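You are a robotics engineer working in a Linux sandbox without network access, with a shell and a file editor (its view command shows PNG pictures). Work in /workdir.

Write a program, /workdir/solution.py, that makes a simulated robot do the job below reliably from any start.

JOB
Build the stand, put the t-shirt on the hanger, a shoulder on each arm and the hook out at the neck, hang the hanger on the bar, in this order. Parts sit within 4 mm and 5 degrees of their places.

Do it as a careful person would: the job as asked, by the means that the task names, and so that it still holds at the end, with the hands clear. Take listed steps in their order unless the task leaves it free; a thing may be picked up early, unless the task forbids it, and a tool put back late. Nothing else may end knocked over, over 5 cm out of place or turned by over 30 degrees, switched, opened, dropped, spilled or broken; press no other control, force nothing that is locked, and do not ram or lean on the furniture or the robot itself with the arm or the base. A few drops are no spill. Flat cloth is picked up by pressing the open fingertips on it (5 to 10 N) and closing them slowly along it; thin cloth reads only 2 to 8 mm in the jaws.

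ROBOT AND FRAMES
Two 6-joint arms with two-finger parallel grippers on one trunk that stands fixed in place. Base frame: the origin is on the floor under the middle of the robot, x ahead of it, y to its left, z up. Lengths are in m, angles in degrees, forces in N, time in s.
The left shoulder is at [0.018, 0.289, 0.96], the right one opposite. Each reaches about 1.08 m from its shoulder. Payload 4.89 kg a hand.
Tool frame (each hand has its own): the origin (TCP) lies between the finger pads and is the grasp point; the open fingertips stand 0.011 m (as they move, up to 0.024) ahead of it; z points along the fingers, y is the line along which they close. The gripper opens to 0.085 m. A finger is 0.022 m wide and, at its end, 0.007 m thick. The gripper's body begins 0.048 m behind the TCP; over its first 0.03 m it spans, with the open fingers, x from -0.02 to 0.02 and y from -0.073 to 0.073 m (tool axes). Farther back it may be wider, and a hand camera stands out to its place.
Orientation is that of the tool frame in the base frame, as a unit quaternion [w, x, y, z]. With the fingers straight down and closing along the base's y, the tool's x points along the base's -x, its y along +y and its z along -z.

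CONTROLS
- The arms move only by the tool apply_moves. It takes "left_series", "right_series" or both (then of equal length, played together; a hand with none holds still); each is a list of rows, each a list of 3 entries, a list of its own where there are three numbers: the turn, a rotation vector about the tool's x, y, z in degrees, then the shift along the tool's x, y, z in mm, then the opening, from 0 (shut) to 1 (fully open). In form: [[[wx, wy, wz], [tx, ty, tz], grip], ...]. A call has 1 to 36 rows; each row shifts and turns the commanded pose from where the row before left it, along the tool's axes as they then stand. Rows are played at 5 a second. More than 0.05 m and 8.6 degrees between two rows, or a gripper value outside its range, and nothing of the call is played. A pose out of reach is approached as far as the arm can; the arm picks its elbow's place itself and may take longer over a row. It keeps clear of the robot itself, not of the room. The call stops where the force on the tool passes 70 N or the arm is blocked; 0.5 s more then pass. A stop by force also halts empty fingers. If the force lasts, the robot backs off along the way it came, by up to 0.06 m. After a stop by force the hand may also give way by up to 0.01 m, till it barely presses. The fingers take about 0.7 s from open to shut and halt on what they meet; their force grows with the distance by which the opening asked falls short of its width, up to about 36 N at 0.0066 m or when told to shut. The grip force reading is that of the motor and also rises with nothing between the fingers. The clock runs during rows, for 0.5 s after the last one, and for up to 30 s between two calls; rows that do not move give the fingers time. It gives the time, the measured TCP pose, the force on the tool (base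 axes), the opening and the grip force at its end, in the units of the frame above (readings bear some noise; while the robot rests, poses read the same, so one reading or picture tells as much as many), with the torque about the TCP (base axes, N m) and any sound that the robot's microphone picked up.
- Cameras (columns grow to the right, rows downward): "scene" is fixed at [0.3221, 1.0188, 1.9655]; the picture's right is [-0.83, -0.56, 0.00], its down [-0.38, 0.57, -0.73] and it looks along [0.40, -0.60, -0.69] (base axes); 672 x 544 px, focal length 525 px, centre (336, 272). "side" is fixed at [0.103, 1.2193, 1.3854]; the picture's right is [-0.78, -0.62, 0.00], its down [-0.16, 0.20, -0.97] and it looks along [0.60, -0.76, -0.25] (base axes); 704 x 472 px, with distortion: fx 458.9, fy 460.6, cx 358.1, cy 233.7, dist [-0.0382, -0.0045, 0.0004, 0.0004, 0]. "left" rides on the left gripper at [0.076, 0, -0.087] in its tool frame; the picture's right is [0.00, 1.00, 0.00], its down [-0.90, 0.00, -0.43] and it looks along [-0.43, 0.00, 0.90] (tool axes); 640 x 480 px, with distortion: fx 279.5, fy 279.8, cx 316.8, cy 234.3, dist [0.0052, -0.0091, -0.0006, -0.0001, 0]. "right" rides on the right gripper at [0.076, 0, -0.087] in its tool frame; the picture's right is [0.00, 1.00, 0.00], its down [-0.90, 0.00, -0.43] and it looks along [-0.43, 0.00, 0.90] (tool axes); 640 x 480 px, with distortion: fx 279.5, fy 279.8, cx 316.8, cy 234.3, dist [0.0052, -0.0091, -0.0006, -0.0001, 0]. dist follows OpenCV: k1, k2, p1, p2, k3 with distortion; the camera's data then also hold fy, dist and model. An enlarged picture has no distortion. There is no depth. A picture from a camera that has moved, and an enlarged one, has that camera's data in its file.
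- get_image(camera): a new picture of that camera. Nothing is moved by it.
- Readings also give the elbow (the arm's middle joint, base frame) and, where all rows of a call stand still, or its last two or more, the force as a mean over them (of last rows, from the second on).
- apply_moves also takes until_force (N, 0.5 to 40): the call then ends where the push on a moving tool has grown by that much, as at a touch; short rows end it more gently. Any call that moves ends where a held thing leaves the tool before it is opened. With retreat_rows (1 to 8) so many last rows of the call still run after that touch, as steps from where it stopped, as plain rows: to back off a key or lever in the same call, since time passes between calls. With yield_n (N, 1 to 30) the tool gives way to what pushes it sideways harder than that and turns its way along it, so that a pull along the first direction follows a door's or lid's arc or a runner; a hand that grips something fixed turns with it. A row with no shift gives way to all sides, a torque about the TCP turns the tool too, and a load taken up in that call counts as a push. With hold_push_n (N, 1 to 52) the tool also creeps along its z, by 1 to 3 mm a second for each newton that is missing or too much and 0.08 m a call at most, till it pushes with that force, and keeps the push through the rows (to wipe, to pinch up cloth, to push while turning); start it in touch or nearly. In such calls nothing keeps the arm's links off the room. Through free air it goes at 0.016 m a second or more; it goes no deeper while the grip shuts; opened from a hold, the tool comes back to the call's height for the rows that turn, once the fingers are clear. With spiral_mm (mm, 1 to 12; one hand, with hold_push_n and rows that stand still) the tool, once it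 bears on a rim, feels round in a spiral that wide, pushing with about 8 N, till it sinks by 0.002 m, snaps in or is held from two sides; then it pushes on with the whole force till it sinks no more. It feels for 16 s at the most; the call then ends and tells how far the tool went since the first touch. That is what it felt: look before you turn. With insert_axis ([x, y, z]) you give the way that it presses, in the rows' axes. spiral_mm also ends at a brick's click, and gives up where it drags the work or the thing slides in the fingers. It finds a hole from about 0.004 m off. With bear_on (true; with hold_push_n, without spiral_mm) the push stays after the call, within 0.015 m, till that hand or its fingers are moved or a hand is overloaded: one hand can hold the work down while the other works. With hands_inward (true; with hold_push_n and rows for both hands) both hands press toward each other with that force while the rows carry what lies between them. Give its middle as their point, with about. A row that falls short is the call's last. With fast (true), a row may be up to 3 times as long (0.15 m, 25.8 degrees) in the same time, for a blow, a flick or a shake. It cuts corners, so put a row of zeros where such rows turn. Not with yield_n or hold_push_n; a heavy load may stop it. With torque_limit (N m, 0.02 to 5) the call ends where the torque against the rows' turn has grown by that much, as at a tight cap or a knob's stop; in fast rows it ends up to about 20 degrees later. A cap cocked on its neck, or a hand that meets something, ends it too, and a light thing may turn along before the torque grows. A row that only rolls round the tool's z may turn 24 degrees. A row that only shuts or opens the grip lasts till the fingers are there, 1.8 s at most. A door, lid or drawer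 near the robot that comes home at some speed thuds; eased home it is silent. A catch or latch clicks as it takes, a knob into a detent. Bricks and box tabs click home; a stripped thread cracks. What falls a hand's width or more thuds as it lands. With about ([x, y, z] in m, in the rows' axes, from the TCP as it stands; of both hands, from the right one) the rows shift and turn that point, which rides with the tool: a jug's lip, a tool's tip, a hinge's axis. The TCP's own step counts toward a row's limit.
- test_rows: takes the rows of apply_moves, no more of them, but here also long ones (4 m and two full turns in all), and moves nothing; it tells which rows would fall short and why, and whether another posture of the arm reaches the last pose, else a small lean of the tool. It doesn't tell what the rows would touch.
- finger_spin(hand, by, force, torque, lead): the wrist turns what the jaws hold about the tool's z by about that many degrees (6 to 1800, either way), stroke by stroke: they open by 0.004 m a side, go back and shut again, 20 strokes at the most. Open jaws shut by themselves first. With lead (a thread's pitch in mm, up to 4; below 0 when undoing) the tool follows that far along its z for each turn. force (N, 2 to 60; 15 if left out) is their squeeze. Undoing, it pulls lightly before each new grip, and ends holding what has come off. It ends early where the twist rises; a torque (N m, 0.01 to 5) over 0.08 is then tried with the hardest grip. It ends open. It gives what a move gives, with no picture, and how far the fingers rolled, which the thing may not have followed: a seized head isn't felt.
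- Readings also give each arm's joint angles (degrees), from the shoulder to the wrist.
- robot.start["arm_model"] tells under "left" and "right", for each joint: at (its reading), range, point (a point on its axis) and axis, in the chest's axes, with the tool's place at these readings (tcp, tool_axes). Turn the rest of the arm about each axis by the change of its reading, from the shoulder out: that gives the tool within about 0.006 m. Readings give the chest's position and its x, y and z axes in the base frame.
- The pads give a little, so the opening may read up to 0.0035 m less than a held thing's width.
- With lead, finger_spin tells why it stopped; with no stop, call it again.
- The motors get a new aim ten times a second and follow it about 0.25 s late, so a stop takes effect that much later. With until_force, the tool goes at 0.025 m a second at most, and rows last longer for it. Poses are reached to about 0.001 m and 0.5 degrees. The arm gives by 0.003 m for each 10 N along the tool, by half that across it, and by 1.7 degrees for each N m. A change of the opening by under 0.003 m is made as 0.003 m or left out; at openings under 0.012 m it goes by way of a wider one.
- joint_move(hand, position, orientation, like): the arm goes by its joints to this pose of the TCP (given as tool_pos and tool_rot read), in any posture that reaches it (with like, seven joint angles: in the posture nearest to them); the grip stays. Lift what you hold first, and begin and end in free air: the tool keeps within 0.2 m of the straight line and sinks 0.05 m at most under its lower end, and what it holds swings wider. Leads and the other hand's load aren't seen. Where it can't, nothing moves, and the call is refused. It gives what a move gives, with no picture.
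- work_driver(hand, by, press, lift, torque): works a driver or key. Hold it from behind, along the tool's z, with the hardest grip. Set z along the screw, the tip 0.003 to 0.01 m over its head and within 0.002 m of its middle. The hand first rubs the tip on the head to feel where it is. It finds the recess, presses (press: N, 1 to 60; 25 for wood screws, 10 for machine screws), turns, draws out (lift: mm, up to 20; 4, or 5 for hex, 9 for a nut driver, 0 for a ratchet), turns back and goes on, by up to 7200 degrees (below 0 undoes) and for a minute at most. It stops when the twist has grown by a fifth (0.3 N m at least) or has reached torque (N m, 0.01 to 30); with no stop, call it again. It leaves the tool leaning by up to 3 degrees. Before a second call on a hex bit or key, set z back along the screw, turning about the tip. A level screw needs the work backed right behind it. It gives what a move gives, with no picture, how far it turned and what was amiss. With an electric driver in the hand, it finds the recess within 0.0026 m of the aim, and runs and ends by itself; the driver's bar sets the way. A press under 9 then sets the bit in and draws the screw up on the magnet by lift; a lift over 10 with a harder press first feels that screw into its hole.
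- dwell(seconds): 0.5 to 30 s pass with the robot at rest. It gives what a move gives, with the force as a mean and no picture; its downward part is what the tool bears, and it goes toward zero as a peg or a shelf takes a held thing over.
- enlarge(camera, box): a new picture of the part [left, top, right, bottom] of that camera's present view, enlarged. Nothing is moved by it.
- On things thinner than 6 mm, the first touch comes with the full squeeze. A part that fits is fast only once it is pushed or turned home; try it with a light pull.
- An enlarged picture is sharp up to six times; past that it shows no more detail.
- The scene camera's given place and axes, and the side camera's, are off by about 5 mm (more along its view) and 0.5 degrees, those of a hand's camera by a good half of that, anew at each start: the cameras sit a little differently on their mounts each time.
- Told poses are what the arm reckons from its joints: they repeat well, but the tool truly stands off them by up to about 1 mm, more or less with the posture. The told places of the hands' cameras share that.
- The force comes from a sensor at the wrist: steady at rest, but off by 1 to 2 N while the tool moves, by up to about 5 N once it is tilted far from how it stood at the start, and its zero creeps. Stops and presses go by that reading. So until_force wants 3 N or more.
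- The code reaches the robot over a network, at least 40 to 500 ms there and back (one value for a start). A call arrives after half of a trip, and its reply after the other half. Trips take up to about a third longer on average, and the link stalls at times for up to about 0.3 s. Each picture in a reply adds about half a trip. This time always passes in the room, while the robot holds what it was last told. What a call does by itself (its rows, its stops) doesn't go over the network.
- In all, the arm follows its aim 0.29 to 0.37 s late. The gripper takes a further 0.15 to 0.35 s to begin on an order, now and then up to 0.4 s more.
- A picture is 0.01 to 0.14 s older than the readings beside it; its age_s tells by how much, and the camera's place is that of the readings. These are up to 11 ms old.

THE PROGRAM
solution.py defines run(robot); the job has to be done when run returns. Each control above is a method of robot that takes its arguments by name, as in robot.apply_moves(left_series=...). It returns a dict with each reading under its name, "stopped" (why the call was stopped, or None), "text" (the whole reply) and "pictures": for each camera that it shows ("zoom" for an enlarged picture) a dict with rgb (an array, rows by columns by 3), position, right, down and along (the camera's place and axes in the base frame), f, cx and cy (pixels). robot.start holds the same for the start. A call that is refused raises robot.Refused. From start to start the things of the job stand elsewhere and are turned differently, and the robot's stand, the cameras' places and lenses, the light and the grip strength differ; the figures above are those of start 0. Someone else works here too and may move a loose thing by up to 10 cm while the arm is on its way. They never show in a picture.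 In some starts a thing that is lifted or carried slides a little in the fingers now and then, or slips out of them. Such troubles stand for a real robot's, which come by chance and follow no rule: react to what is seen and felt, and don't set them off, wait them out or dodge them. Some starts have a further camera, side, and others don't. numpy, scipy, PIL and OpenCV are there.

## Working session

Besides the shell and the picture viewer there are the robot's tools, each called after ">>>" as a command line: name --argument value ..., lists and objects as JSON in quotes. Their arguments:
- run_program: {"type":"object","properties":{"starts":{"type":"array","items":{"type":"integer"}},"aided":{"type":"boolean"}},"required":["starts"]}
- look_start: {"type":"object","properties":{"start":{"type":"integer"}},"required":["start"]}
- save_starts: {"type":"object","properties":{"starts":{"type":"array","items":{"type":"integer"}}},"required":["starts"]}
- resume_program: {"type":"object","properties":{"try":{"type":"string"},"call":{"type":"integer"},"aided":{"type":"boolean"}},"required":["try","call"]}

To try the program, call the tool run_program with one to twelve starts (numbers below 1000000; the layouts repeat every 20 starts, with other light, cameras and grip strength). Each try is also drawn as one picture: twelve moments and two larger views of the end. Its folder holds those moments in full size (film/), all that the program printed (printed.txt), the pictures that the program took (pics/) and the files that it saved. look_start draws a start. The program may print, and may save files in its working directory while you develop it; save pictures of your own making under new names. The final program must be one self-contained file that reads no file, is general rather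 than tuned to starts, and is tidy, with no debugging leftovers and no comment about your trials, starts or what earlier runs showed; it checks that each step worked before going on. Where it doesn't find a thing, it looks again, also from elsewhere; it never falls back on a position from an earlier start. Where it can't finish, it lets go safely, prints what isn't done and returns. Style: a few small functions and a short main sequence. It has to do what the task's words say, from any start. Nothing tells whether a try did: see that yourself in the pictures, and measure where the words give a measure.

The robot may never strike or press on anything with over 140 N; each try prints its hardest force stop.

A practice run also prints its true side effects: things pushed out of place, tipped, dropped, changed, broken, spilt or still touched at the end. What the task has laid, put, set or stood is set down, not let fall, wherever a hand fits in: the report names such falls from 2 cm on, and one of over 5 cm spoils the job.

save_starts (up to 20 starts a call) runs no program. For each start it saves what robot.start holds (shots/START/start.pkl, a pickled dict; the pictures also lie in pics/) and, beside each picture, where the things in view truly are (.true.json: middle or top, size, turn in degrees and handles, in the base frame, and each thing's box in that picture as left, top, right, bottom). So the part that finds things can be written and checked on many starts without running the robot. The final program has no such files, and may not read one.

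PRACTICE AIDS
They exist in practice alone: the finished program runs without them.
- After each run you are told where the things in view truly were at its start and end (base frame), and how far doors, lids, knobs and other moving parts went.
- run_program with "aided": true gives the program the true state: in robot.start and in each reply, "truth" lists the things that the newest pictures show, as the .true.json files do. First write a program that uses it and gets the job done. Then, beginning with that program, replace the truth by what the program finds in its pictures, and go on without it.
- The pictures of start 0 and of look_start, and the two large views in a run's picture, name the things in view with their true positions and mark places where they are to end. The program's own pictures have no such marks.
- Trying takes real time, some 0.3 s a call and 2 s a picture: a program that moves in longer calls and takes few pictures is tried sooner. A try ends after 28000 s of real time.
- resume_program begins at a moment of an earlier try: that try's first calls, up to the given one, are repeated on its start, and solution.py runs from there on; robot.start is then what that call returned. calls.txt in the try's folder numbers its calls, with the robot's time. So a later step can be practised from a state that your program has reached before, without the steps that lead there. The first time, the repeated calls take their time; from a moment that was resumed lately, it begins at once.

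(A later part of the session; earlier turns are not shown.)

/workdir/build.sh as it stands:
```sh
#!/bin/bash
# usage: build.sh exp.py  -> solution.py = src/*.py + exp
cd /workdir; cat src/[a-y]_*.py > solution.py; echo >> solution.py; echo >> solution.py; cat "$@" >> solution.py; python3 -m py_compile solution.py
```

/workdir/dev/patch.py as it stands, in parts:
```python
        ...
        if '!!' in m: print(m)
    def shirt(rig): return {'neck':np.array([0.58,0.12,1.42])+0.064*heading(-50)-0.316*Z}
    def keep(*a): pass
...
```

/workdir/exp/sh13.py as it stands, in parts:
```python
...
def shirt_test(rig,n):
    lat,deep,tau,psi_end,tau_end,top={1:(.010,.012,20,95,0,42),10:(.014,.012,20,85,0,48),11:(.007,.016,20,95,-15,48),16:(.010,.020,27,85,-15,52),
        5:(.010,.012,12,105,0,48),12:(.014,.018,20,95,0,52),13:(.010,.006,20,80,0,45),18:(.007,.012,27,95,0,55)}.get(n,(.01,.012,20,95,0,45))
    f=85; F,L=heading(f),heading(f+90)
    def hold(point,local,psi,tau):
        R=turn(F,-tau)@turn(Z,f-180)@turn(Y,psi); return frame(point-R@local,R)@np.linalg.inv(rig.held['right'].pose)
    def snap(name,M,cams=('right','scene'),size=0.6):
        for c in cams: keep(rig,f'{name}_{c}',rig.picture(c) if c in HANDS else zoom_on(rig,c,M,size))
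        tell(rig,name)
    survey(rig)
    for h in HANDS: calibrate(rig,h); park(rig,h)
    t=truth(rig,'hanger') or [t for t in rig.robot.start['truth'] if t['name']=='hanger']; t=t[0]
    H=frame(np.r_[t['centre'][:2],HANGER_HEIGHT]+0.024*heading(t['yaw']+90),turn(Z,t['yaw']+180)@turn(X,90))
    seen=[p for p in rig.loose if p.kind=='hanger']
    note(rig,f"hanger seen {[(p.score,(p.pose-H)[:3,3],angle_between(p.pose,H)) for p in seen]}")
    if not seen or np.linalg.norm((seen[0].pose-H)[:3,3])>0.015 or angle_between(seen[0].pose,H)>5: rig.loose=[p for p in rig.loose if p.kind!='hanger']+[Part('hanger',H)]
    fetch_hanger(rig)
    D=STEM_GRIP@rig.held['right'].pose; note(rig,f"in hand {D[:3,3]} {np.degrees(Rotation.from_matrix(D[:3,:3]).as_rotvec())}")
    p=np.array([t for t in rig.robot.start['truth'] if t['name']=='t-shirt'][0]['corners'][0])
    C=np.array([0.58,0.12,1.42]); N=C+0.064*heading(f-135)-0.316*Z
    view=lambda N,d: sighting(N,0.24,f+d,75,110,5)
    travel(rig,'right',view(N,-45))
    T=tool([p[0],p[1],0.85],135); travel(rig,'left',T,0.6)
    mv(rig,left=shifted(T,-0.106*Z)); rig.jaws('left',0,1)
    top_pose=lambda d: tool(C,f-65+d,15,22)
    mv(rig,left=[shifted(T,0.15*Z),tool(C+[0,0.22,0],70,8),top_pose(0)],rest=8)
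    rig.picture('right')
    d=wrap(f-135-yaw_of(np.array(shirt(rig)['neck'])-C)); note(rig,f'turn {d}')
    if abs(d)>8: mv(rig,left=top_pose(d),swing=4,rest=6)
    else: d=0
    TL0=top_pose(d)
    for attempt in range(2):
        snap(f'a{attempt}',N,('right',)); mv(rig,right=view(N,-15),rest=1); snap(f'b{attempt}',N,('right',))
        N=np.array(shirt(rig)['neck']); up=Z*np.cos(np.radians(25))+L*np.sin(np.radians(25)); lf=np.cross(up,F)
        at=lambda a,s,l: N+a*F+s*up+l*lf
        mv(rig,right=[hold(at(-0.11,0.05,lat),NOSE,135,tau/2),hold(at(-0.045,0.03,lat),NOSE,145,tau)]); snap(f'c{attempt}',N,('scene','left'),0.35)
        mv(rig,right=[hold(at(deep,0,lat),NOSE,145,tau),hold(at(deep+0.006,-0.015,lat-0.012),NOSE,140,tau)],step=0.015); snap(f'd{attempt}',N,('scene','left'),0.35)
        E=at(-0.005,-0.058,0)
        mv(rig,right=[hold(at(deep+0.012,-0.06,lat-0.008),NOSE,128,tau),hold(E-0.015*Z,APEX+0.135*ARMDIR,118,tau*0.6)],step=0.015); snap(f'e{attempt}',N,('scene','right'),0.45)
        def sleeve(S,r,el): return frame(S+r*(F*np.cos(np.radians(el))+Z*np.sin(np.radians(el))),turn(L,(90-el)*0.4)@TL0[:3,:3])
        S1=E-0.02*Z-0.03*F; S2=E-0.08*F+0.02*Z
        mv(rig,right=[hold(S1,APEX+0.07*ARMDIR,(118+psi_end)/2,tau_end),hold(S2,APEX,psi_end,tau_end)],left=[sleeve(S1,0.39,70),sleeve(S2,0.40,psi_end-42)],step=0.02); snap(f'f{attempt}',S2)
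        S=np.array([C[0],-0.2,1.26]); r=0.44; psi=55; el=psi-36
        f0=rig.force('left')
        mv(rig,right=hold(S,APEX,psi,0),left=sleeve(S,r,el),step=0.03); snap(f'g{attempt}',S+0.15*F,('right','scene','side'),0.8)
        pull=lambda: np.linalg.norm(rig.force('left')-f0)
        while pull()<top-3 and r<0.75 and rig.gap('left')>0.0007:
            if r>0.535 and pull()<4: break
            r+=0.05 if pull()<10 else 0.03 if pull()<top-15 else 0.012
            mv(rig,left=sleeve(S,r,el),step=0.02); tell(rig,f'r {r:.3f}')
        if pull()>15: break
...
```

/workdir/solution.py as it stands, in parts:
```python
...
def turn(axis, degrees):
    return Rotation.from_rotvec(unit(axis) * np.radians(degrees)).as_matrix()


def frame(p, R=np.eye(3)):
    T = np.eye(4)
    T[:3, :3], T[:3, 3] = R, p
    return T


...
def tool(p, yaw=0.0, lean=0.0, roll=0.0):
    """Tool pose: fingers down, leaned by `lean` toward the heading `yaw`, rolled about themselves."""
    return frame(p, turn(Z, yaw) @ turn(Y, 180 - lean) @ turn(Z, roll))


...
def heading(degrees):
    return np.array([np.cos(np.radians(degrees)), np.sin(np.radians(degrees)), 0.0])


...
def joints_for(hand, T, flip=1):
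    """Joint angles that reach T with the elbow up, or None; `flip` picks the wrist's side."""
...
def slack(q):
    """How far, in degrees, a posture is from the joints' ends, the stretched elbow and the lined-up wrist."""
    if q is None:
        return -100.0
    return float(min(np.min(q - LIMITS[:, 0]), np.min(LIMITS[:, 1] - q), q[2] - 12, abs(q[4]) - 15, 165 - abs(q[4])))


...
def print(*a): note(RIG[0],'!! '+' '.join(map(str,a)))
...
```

```bash
cd /workdir && cat src/i_stand.py
```

```text
# ---------------------------------------------------------------- building the stand

class Joint:
    """Where a part goes on a post: the heights of the mouth that it enters and of its seat, and the mouth's shape."""

    def __init__(self, kind, mouth, seat, shape):
        self.kind, self.mouth, self.seat, self.shape = kind, mouth, seat, shape


TUBE_END = [rod(-0.04, 0, 0.008)]
JOINTS = [Joint('tube', SOCKET_TOP, 0.732, SOCKET),
          Joint('joiner', 1.067, 1.032, TUBE_END),
          Joint('tube', 1.108, 1.073, [rod(0, 0.0001, 0.00845), rod(-0.04, 0, 0.0125)]),
          Joint('hook', 1.408, 1.108, TUBE_END),
          Joint('head', 1.408, 1.372, TUBE_END)]
BAR_JOINT = Joint('bar', 1.444, 1.415, [rod(-0.029, 0, 0.004), rod(-0.072, -0.029, 0.0125)])
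KNOB_JOINT = Joint('knob', 1.444, 1.431, [rod(-0.013, 0, 0.004), rod(-0.029, -0.013, 0.0135), rod(-0.072, -0.029, 0.0125)])
PECKS = [0 * X] + [0.002 * heading(a) for a in (0, 180, 60, 240, 120, 300)] + [0.0038 * heading(a) for a in (0, 180, 90, 270, 45, 225, 135, 315)]


def on_post(rig, hand, height):
    return np.r_[rig.sockets[hand][:2], height]


def seatings(rig, hand, joint, G):
    """(ease, pose at the mouth) of the ways in which a hand can seat a part that it holds by grip G."""
    room = Room(rig, hand, gap=0.045, load=NOTHING, beside=NOTHING, without=[hand, 'bar'])
    mouth = on_post(rig, hand, joint.mouth)
    if joint.kind in ROUND:
        yaws = [outward(hand, mouth) - SIDE[hand] * yaw for yaw in (0, -12, 12, -25, 25, -40, 40)]
    else:
        yaws = [yaw_of(rig.sockets[hand] - rig.sockets[OTHER[hand]])]
    for yaw in yaws:
        P = frame(mouth, turn(Z, yaw))
        if (ease := room.ease(shifted(P @ G, 0.025 * Z), shifted(P @ G, (joint.seat - joint.mouth) * Z))) > 0:
            yield ease, P


def easiest(ways):
    """The first of (ease, ...) tuples with room to spare, else the easiest; (0,) if there is none."""
    return choose(iter_chain(ways, [(0.0,)]), lambda way: way[0] + 1e-9, '')


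def passing(rig, giver, joint, G):
    taker = OTHER[giver]
    wanted = (G2 for G2 in side_grips(joint.kind, taker) if joint is BAR_JOINT or easiest(seatings(rig, taker, joint, G2))[0] > 0.3)
    return easiest(meetings(rig, giver, joint.kind, G, wanted))


def plans(rig, joint, server):
    """(ease, hand, part, part pose, grip) of the ways to get a part into the server's hand."""
    for hand in (server, OTHER[server]):
        onward = {}
        for part in sorted((p for p in rig.loose if p.kind == joint.kind), key=lambda p: -p.middle[1] * (1 if p.kind == 'tube' else SIDE[hand])):
            for ease, P, G in pickups(rig, part, hand):
                key = G.round(3).tobytes()
                if key not in onward:
                    onward[key] = (easiest(seatings(rig, hand, joint, G)) if hand == server else passing(rig, hand, joint, G))[0]
                yield min(ease, onward[key] + 0.01 * ease), hand, part, P, G


def fetch(rig, joint, server):
    """Picks up a part for the joint, after a fresh look at it; returns the hand that has it."""
    seen = []
    for attempt in range(7):
        ease, *plan = easiest(plans(rig, joint, server))
        if ease:
            hand, part, P, G = plan
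            park(rig, OTHER[hand])
            if part in seen and np.linalg.norm(part.middle - looked) < 0.025:
                pick(rig, hand, part, P, G)
                return hand
            looked, seen = part.middle, inspect(rig, hand, part)
        if not ease or not seen:
            survey(rig, attempt)
    raise Failed(f'no {joint.kind} is to be had')


def bring(rig, joint, server):
    """Gets a part into the server's hand, held so that it can be seated."""
    for _ in range(5):
        hand = next((h for h in HANDS if holds(rig, h)), None) or fetch(rig, joint, server)
        G = np.linalg.inv(rig.held[hand].pose)
        if hand == server and (joint is BAR_JOINT or easiest(seatings(rig, hand, joint, G))[0]):
            return
        ease, *poses = passing(rig, hand, joint, G) if hand != server else (0,)
        if ease:
            hand_over(rig, hand, *poses)
        else:
            set_down(rig, hand)
    raise Failed(f'the {server} hand gets no good hold of the {joint.kind}')


def find_mouth(rig, hand, joint, pics):
    play = 0.016 + 0.03 * (joint.mouth - SOCKET_TOP)
    score, T = edge_fit(pics, frame(on_post(rig, hand, joint.mouth)), joint.shape, [play * X, play * Y, 0.002 * Z])
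    if score < 0.3:
        raise Failed(f'the {hand} post is not ready for the {joint.kind}')
    return T[:3, 3]


def correct_grip(rig, hand, pics):
    """Finds how the part really sits between the pads."""
    part, T = rig.held[hand], rig.pose(hand)
    x, y, z = T[:3, :3].T
    score, P = edge_fit(pics, T @ part.pose, ENDS[part.kind], [0.014 * x, 0.003 * y, 0.014 * z], trust=0.03)
    if part.kind == 'tube':
        axis = placed(T, 0.004 * Z) - P[:3, 3]
        P = frame(P[:3, 3], Rotation.align_vectors([axis], [P[:3, 2]])[0].as_matrix() @ P[:3, :3])
    if score > 0.3:
        rig.held[hand] = Part(part.kind, np.linalg.inv(T) @ P)


def from_beside(hand, along):
    """Views across the heading `along`, for the hand on the far side."""
    return [(distance, along + SIDE[OTHER[hand]] * yaw, lean, -SIDE[hand] * roll, off)
            for yaw, lean, distance, roll, off in product((75, 60, 45), (62, 75, 50, 88), (0.3, 0.4), (0, -45, -90), (12, 25))]


def line_up(rig, hand, joint):
    """Pictures the post's mouth and the held part with both hand cameras; returns the part's pose at the mouth."""
    other, G = OTHER[hand], np.linalg.inv(rig.held[hand].pose)
    _, P = easiest(seatings(rig, hand, joint, G))
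    mouth, along = P[:3, 3], yaw_of((P @ G)[:3, 2])
    park(rig, other)
    room, pics = Room(rig, hand), []
    for side in (-SIDE[hand], SIDE[hand]):
        stands = (frame((P @ G)[:3, 3] + up * Z + side * aside * heading(along + 90) - back * heading(along),
                        turn(heading(along + 90), nod) @ (P @ G)[:3, :3])
                  for aside, nod, up, back in product((0.05, 0.025), (0, 15, 30), (0.02, 0.06, 0.1), (0.05, 0.1, 0.15)))
        travel(rig, hand, choose(stands, lambda T: room.ease(T) * (1 if in_view(camera_at(rig, hand, T), mouth) else 0.5), f'no room beside the {hand} post'))
        if in_view(camera_at(rig, hand, rig.pose(hand)), mouth):
            pics.append(zoom_on(rig, hand, mouth, 0.11))
    end = placed(rig.pose(hand) @ rig.held[hand].pose, 0.015 * Z)
    pics.append(look_at(rig, other, mouth, 0.11, from_beside(other, along), [end]))
    correct_grip(rig, hand, [zoom_on(rig, h, end, 0.11) for h in HANDS if in_view(camera_at(rig, h, rig.pose(h)), end)])
    if len(pics) == 1:
        pics.append(look_at(rig, other, mouth, 0.11, from_above(other, mouth, 0.25) + from_beside(other, along)))
    park(rig, other)
    return frame(find_mouth(rig, hand, joint, pics), P[:3, :3])


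def feel_in(place, depth=0.01):
    """Pecks round a mouth till the part goes in. `place` moves it by an offset from there and returns its height."""
    for spot in PECKS:
        place(spot + 0.004 * Z, step=0.01)
        if place(spot - depth * Z, step=0.0012, options=dict(until_force=4)) < -0.62 * depth:
            return spot
        place(spot + 0.004 * Z, step=0.01)
    place(0.025 * Z, step=0.01)
    raise Failed('the part does not go in')


def placer(rig, hand, P):
    G = np.linalg.inv(rig.held[hand].pose)

    def place(offset, **how):
        rig.go(hand, shifted(P, offset) @ G, **how)
        return (rig.pose(hand) @ np.linalg.inv(G))[2, 3] - P[2, 3]

    return place


def slide_home(place, way):
    """Lowers a part along `way` till it bears; returns how far above its seat it stopped."""
    for force in (6, 14):
        place(way + 0.006 * Z, step=0.004, options=dict(until_force=force))
        left = place(way - 0.004 * Z, step=0.0012, options=dict(until_force=force)) - way[2]
        if left < 0.005:
            break
    return left


def press_on(rig, hand, goal):
    """Presses toward a pose, harder each time; tells whether something snapped home."""
    for force in (32, 18):
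        rig.go(hand, goal, step=0.001, options=dict(until_force=force))
        if 'snap' in rig.now['text']:
            return True
    return False


def press_from_above(rig, hand, top):
    """Presses on a knob with the side of the shut fingers."""
    T = tool(top + 0.011 * Z, yaw_of(rig.pose(hand)[:3, 2]), 90)
    rig.go(hand, shifted(T, 0.015 * Z - 0.07 * T[:3, 2]), rest=2, grips={hand: 0})
    rig.go(hand, shifted(T, 0.015 * Z))
    done = press_on(rig, hand, shifted(T, -0.016 * Z))
    rig.go(hand, [shifted(T, 0.02 * Z), shifted(T, 0.02 * Z - 0.07 * T[:3, 2])], step=0.02)
    return done


def mount(rig, hand, joint):
    """Puts one part on a post."""
    bring(rig, joint, hand)
    P = line_up(rig, hand, joint)
    if joint.mouth == SOCKET_TOP:
        rig.sockets[hand] = on_post(rig, hand, SOCKET_TOP) + (P[:3, 3] - rig.sockets[hand]) * [1, 1, 0]
    place = placer(rig, hand, P)
    place(0.02 * Z, step=0.02)
    spot = feel_in(place, 0.006 if joint is KNOB_JOINT else 0.01)
    if not holds(rig, hand):
        raise Failed(f'the {joint.kind} slipped')
    way = on_post(rig, hand, joint.seat) - P[:3, 3]
    if joint is KNOB_JOINT:
        done = press_on(rig, hand, shifted(rig.pose(hand), -0.02 * Z))
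    else:
        done = slide_home(place, way if joint.mouth > SOCKET_TOP else way + spot) < 0.02
    let_go(rig, hand, -0.07 * heading(yaw_of(rig.pose(hand)[:3, 2])))
    if joint is KNOB_JOINT and not done:
        done = press_from_above(rig, hand, P[:3, 3] + spot + 0.018 * Z)
    if joint.kind == 'hook':
        rig.fixed[hand, 'hook'] = Part('hook', shifted(P, way)).balls()
    raise_post(rig, hand, max(rig.fixed[hand][-1, 2], joint.seat + max(b[2] for _, b, _ in SOLIDS[joint.kind])))
    if not done:
        print(f'the {hand} {joint.kind} may not be home')


def eye_of(rig, hand):
    return rig.pose(hand) @ rig.held[hand].pose


def bar_placer(rig, lead, point, toward):
    """Moves the bar in both hands: the lead hand's eye to an offset from `point`, the other in line with `toward`."""
    def along(a, b, up):
        return aim(a, b - a, up)

    def place(offset, **how):
        eyes = eye_of(rig, lead), eye_of(rig, OTHER[lead])
        now = along(eyes[0][:3, 3], eyes[1][:3, 3], eyes[0][:3, 2] + eyes[1][:3, 2])
        motion = along(point + offset, toward(offset), Z) @ np.linalg.inv(now)
        rig.move(**{h: motion @ rig.pose(h) for h in HANDS}, **how)
        return eye_of(rig, lead)[2, 3] - point[2]

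    return place


def find_eye(rig, hand, bar):
    """The pose of the held bar's eye on a hand's side."""
    eye = bar @ frame(0.2 * SIDE[hand] * X, turn(Z, 90 + 90 * SIDE[hand]))
    pic = zoom_on(rig, hand, placed(eye, 0.008 * Z), 0.11)
    return edge_fit([pic], eye, ENDS['hook'], [0.025 * eye[:3, 0], 0.005 * eye[:3, 1]], [14 * eye[:3, 0]])[1]


def take_bar(rig):
    """Gets the bar into both hands, each near an eye."""
    bring(rig, BAR_JOINT, 'left')
    travel(rig, 'left', frame(MEETING_PLACE, turn(Z, 90)) @ np.linalg.inv(rig.held['left'].pose))
    bar = find_eye(rig, 'left', eye_of(rig, 'left')) @ frame(0.2 * X, turn(Z, 180))
    rig.held['left'] = Part('bar', np.linalg.inv(rig.pose('left')) @ bar)
    take_over(rig, 'right', frame(bar[:3, 3], turn(Z, 90)) @ side_grips('bar', 'right')[0])
    for hand in HANDS:
        rig.held[hand] = Part('eye', np.linalg.inv(rig.pose(hand)) @ find_eye(rig, hand, bar))


def mount_bar(rig):
    take_bar(rig)
    pins = {h: on_post(rig, h, BAR_JOINT.mouth) for h in HANDS}
    across = unit(pins['left'] - pins['right'])
    ahead, pics = np.cross(across, Z), []
    place = bar_placer(rig, 'left', pins['left'], lambda offset: pins['right'] + offset)
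    place(-0.2 * ahead - 0.1 * Z)
    for side in (0.04, -0.04):
        place(side * across - 0.07 * ahead + 0.015 * Z, step=0.03)
        pics.append({h: zoom_on(rig, h, pins[h] - 0.02 * Z, 0.13) for h in HANDS})
    left, right = (find_mouth(rig, h, BAR_JOINT, [p[h] for p in pics]) for h in HANDS)
    place = bar_placer(rig, 'left', left, lambda offset: right + offset * [1, 1, 0] + 0.014 * Z)
    place(0.015 * Z, step=0.02)
    left = left + feel_in(place) - 0.011 * Z
    place = bar_placer(rig, 'right', right, lambda offset: left + min(offset[2] + 0.011, 0) * Z)
    place(0.012 * Z, step=0.004)
    done = slide_home(place, feel_in(place) + (BAR_JOINT.seat - BAR_JOINT.mouth) * Z) < 0.01
    for hand in HANDS:
        let_go(rig, hand, -0.07 * ahead)
    rig.fixed['bar'] = chain(*(on_post(rig, h, 1.423) for h in HANDS), 0.02)
    if not done:
        print('the bar may not be home')


def persist(rig, step, *args):
    """Tries a step up to four times, with a new look at the table after each failure."""
    for attempt in range(4):
        try:
            if attempt:
                survey(rig, attempt)
            return step(rig, *args)
        except Failed as trouble:
            print(f'{trouble}; trying again')
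            last = trouble
    raise last


def build_stand(rig):
    survey(rig)
    for hand in HANDS:
        persist(rig, calibrate, hand)
        park(rig, hand)
    for joint, hand in product(JOINTS, HANDS):
        persist(rig, mount, hand, joint)
    persist(rig, mount_bar)
    for hand in HANDS:
        persist(rig, mount, hand, KNOB_JOINT)
```

```bash
cd /workdir && cat > /tmp/r.py <<'EOF'
exec(open('/workdir/solution.py').read())
f=85; F,L=heading(f),heading(f+90)
for C in ([0.58,0.12,1.42],[0.58,0.15,1.38],[0.56,0.16,1.38],[0.58,0.18,1.38]):
    TL0=tool(C,f-65,15,22)
    print(C,[round(slack(joints_for('left',tool(C,f-65+d,15,22)))) for d in (-15,0,15)])
    def sleeve(S,r,el,k): return frame(S+r*(F*np.cos(np.radians(el))+Z*np.sin(np.radians(el))),turn(L,(90-el)*k)@TL0[:3,:3])
for S in ([0.58,-0.2,1.26],[0.56,-0.2,1.2],[0.56,-0.2,1.16],[0.54,-0.25,1.2]):
  for k in (0.4,0.0,-0.4,0.8):
    print(S,k,[round(slack(joints_for('left',sleeve(np.array(S),r,19,k)))) for r in (0.44,0.55,0.6,0.65,0.7)], sleeve(np.array(S),0.6,19,k)[:3,2].round(2))
EOF
python3 /tmp/r.py
```

```text
Traceback (most recent call last):
  File "/tmp/r.py", line 5, in <module>
    print(C,[round(slack(joints_for('left',tool(C,f-65+d,15,22)))) for d in (-15,0,15)])
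    ~~~~~^^^^^^^^^^^^^^^^^^^^^^^^^^^^^^^^^^^^^^^^^^^^^^^^^^^^^^^^^^^^^^^^^^^^^^^^^^^^^^^
  File "<string>", line 1466, in print
IndexError: list index out of range
```

```bash
cd /workdir && sed -i 's/^f=85/del print\nf=85/' /tmp/r.py && python3 /tmp/r.py
```

```text
[0.58, 0.12, 1.42] [12, 4, -100]
[0.58, 0.15, 1.38] [32, 29, 24]
[0.56, 0.16, 1.38] [37, 34, 29]
[0.58, 0.18, 1.38] [35, 32, 28]
[0.58, -0.2, 1.26] 0.4 [32, 15, -2, -100, -100] [ 0.2  -0.38 -0.9 ]
[0.58, -0.2, 1.26] 0.0 [20, 12, 2, -100, -100] [ 0.24  0.09 -0.97]
[0.58, -0.2, 1.26] -0.4 [19, 22, 21, 19, 15] [ 0.28  0.53 -0.8 ]
[0.58, -0.2, 1.26] 0.8 [23, 25, 8, -100, -100] [ 0.17 -0.77 -0.62]
[0.56, -0.2, 1.2] 0.4 [51, 41, 34, 25, 12] [ 0.2  -0.38 -0.9 ]
[0.56, -0.2, 1.2] 0.0 [43, 39, 35, 30, 24] [ 0.24  0.09 -0.97]
[0.56, -0.2, 1.2] -0.4 [38, 40, 41, 43, 40] [ 0.28  0.53 -0.8 ]
[0.56, -0.2, 1.2] 0.8 [23, 25, 26, 24, 5] [ 0.17 -0.77 -0.62]
[0.56, -0.2, 1.16] 0.4 [52, 50, 45, 38, 29] [ 0.2  -0.38 -0.9 ]
[0.56, -0.2, 1.16] 0.0 [52, 49, 46, 42, 37] [ 0.24  0.09 -0.97]
[0.56, -0.2, 1.16] -0.4 [38, 40, 41, 43, 45] [ 0.28  0.53 -0.8 ]
[0.56, -0.2, 1.16] 0.8 [23, 25, 26, 28, 25] [ 0.17 -0.77 -0.62]
[0.54, -0.25, 1.2] 0.4 [53, 45, 39, 32, 22] [ 0.2  -0.38 -0.9 ]
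[0.54, -0.25, 1.2] 0.0 [42, 39, 37, 33, 28] [ 0.24  0.09 -0.97]
[0.54, -0.25, 1.2] -0.4 [36, 39, 40, 41, 41] [ 0.28  0.53 -0.8 ]
[0.54, -0.25, 1.2] 0.8 [24, 24, 25, 27, 22] [ 0.17 -0.77 -0.62]
```

```bash
cd /workdir && sed -i 's/C=np.array(\[0.58,0.12,1.42\])/C=np.array([0.58,0.15,1.39])/; s/S=np.array(\[C\[0\],-0.2,1.26\])/S=np.array([0.56,-0.2,1.21])/; s/(90-el)\*0.4/(90-el)*0.2/; s/view(N,-15)/view(N,-22)/; s/16:(.010,.020,27,85,-15,52)/16:(.010,.020,20,85,-15,52)/; s/18:(.007,.012,27,95,0,55)/18:(.007,.012,12,95,0,55)/' exp/sh13.py && sed -i 's/np.array(\[0.58,0.12,1.42\])/np.array([0.58,0.15,1.39])/' dev/patch.py && ./build.sh exp/dev.py exp/as2.py exp/sh13.py && python3 dev/fake.py 1 5 11 13 2>&1 | cut -c1-1200
```

```text
1 ok 144.1 calls 57 cpu 1 haL-123/107 haR-0/90 a0 [25, 34] b0 [25, 12] c0 [25, 4] d0 [25, 8] e0 [25, 23] f0 [31, 31] g0 [44, 35] r 0.490 [41, 35] r 0.520 [39, 35] r 0.550 [36, 35] r 0.562 [35, 35] r 0.574 [34, 35] r 0.586 [32, 35] r 0.598 [31, 35] r 0.610 [29, 35] h [29, 35] i [29, 36] j [17, 39] k [64, 39] z [36, 41] 
5 ok 145.4 calls 58 cpu 1 haL-123/107 haR-0/90 a0 [25, 34] b0 [25, 12] c0 [25, 15] d0 [25, 19] e0 [25, 30] f0 [10, 31] g0 [44, 35] r 0.490 [41, 35] r 0.520 [39, 35] r 0.550 [36, 35] r 0.580 [33, 35] r 0.592 [32, 35] r 0.604 [30, 35] r 0.616 [28, 35] r 0.628 [27, 35] r 0.640 [25, 35] h [25, 35] i [25, 36] j [10, 39] k [64, 39] z [36, 41] 
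11 ok 146.0 calls 58 cpu 1 haL-123/107 haR-0/90 a0 [25, 34] b0 [25, 12] c0 [25, 5] d0 [25, 9] e0 [25, 23] f0 [31, 33] g0 [44, 35] r 0.490 [41, 35] r 0.520 [39, 35] r 0.550 [36, 35] r 0.580 [33, 35] r 0.592 [32, 35] r 0.604 [30, 35] r 0.616 [28, 35] r 0.628 [27, 35] r 0.640 [25, 35] h [25, 35] i [25, 36] j [10, 39] k [64, 39] z [36, 41] 
13 ok 145.3 calls 57 cpu 1 haL-123/107 haR-0/90 a0 [25, 34] b0 [25, 12] c0 [25, 4] d0 [25, 8] e0 [25, 23] f0 [51, 31] g0 [44, 35] r 0.490 [41, 35] r 0.520 [39, 35] r 0.550 [36, 35] r 0.580 [33, 35] r 0.592 [32, 35] r 0.604 [30, 35] r 0.616 [28, 35] r 0.628 [27, 35] h [27, 35] i [27, 36] j [13, 39] k [64, 39] z [36, 41] 
```

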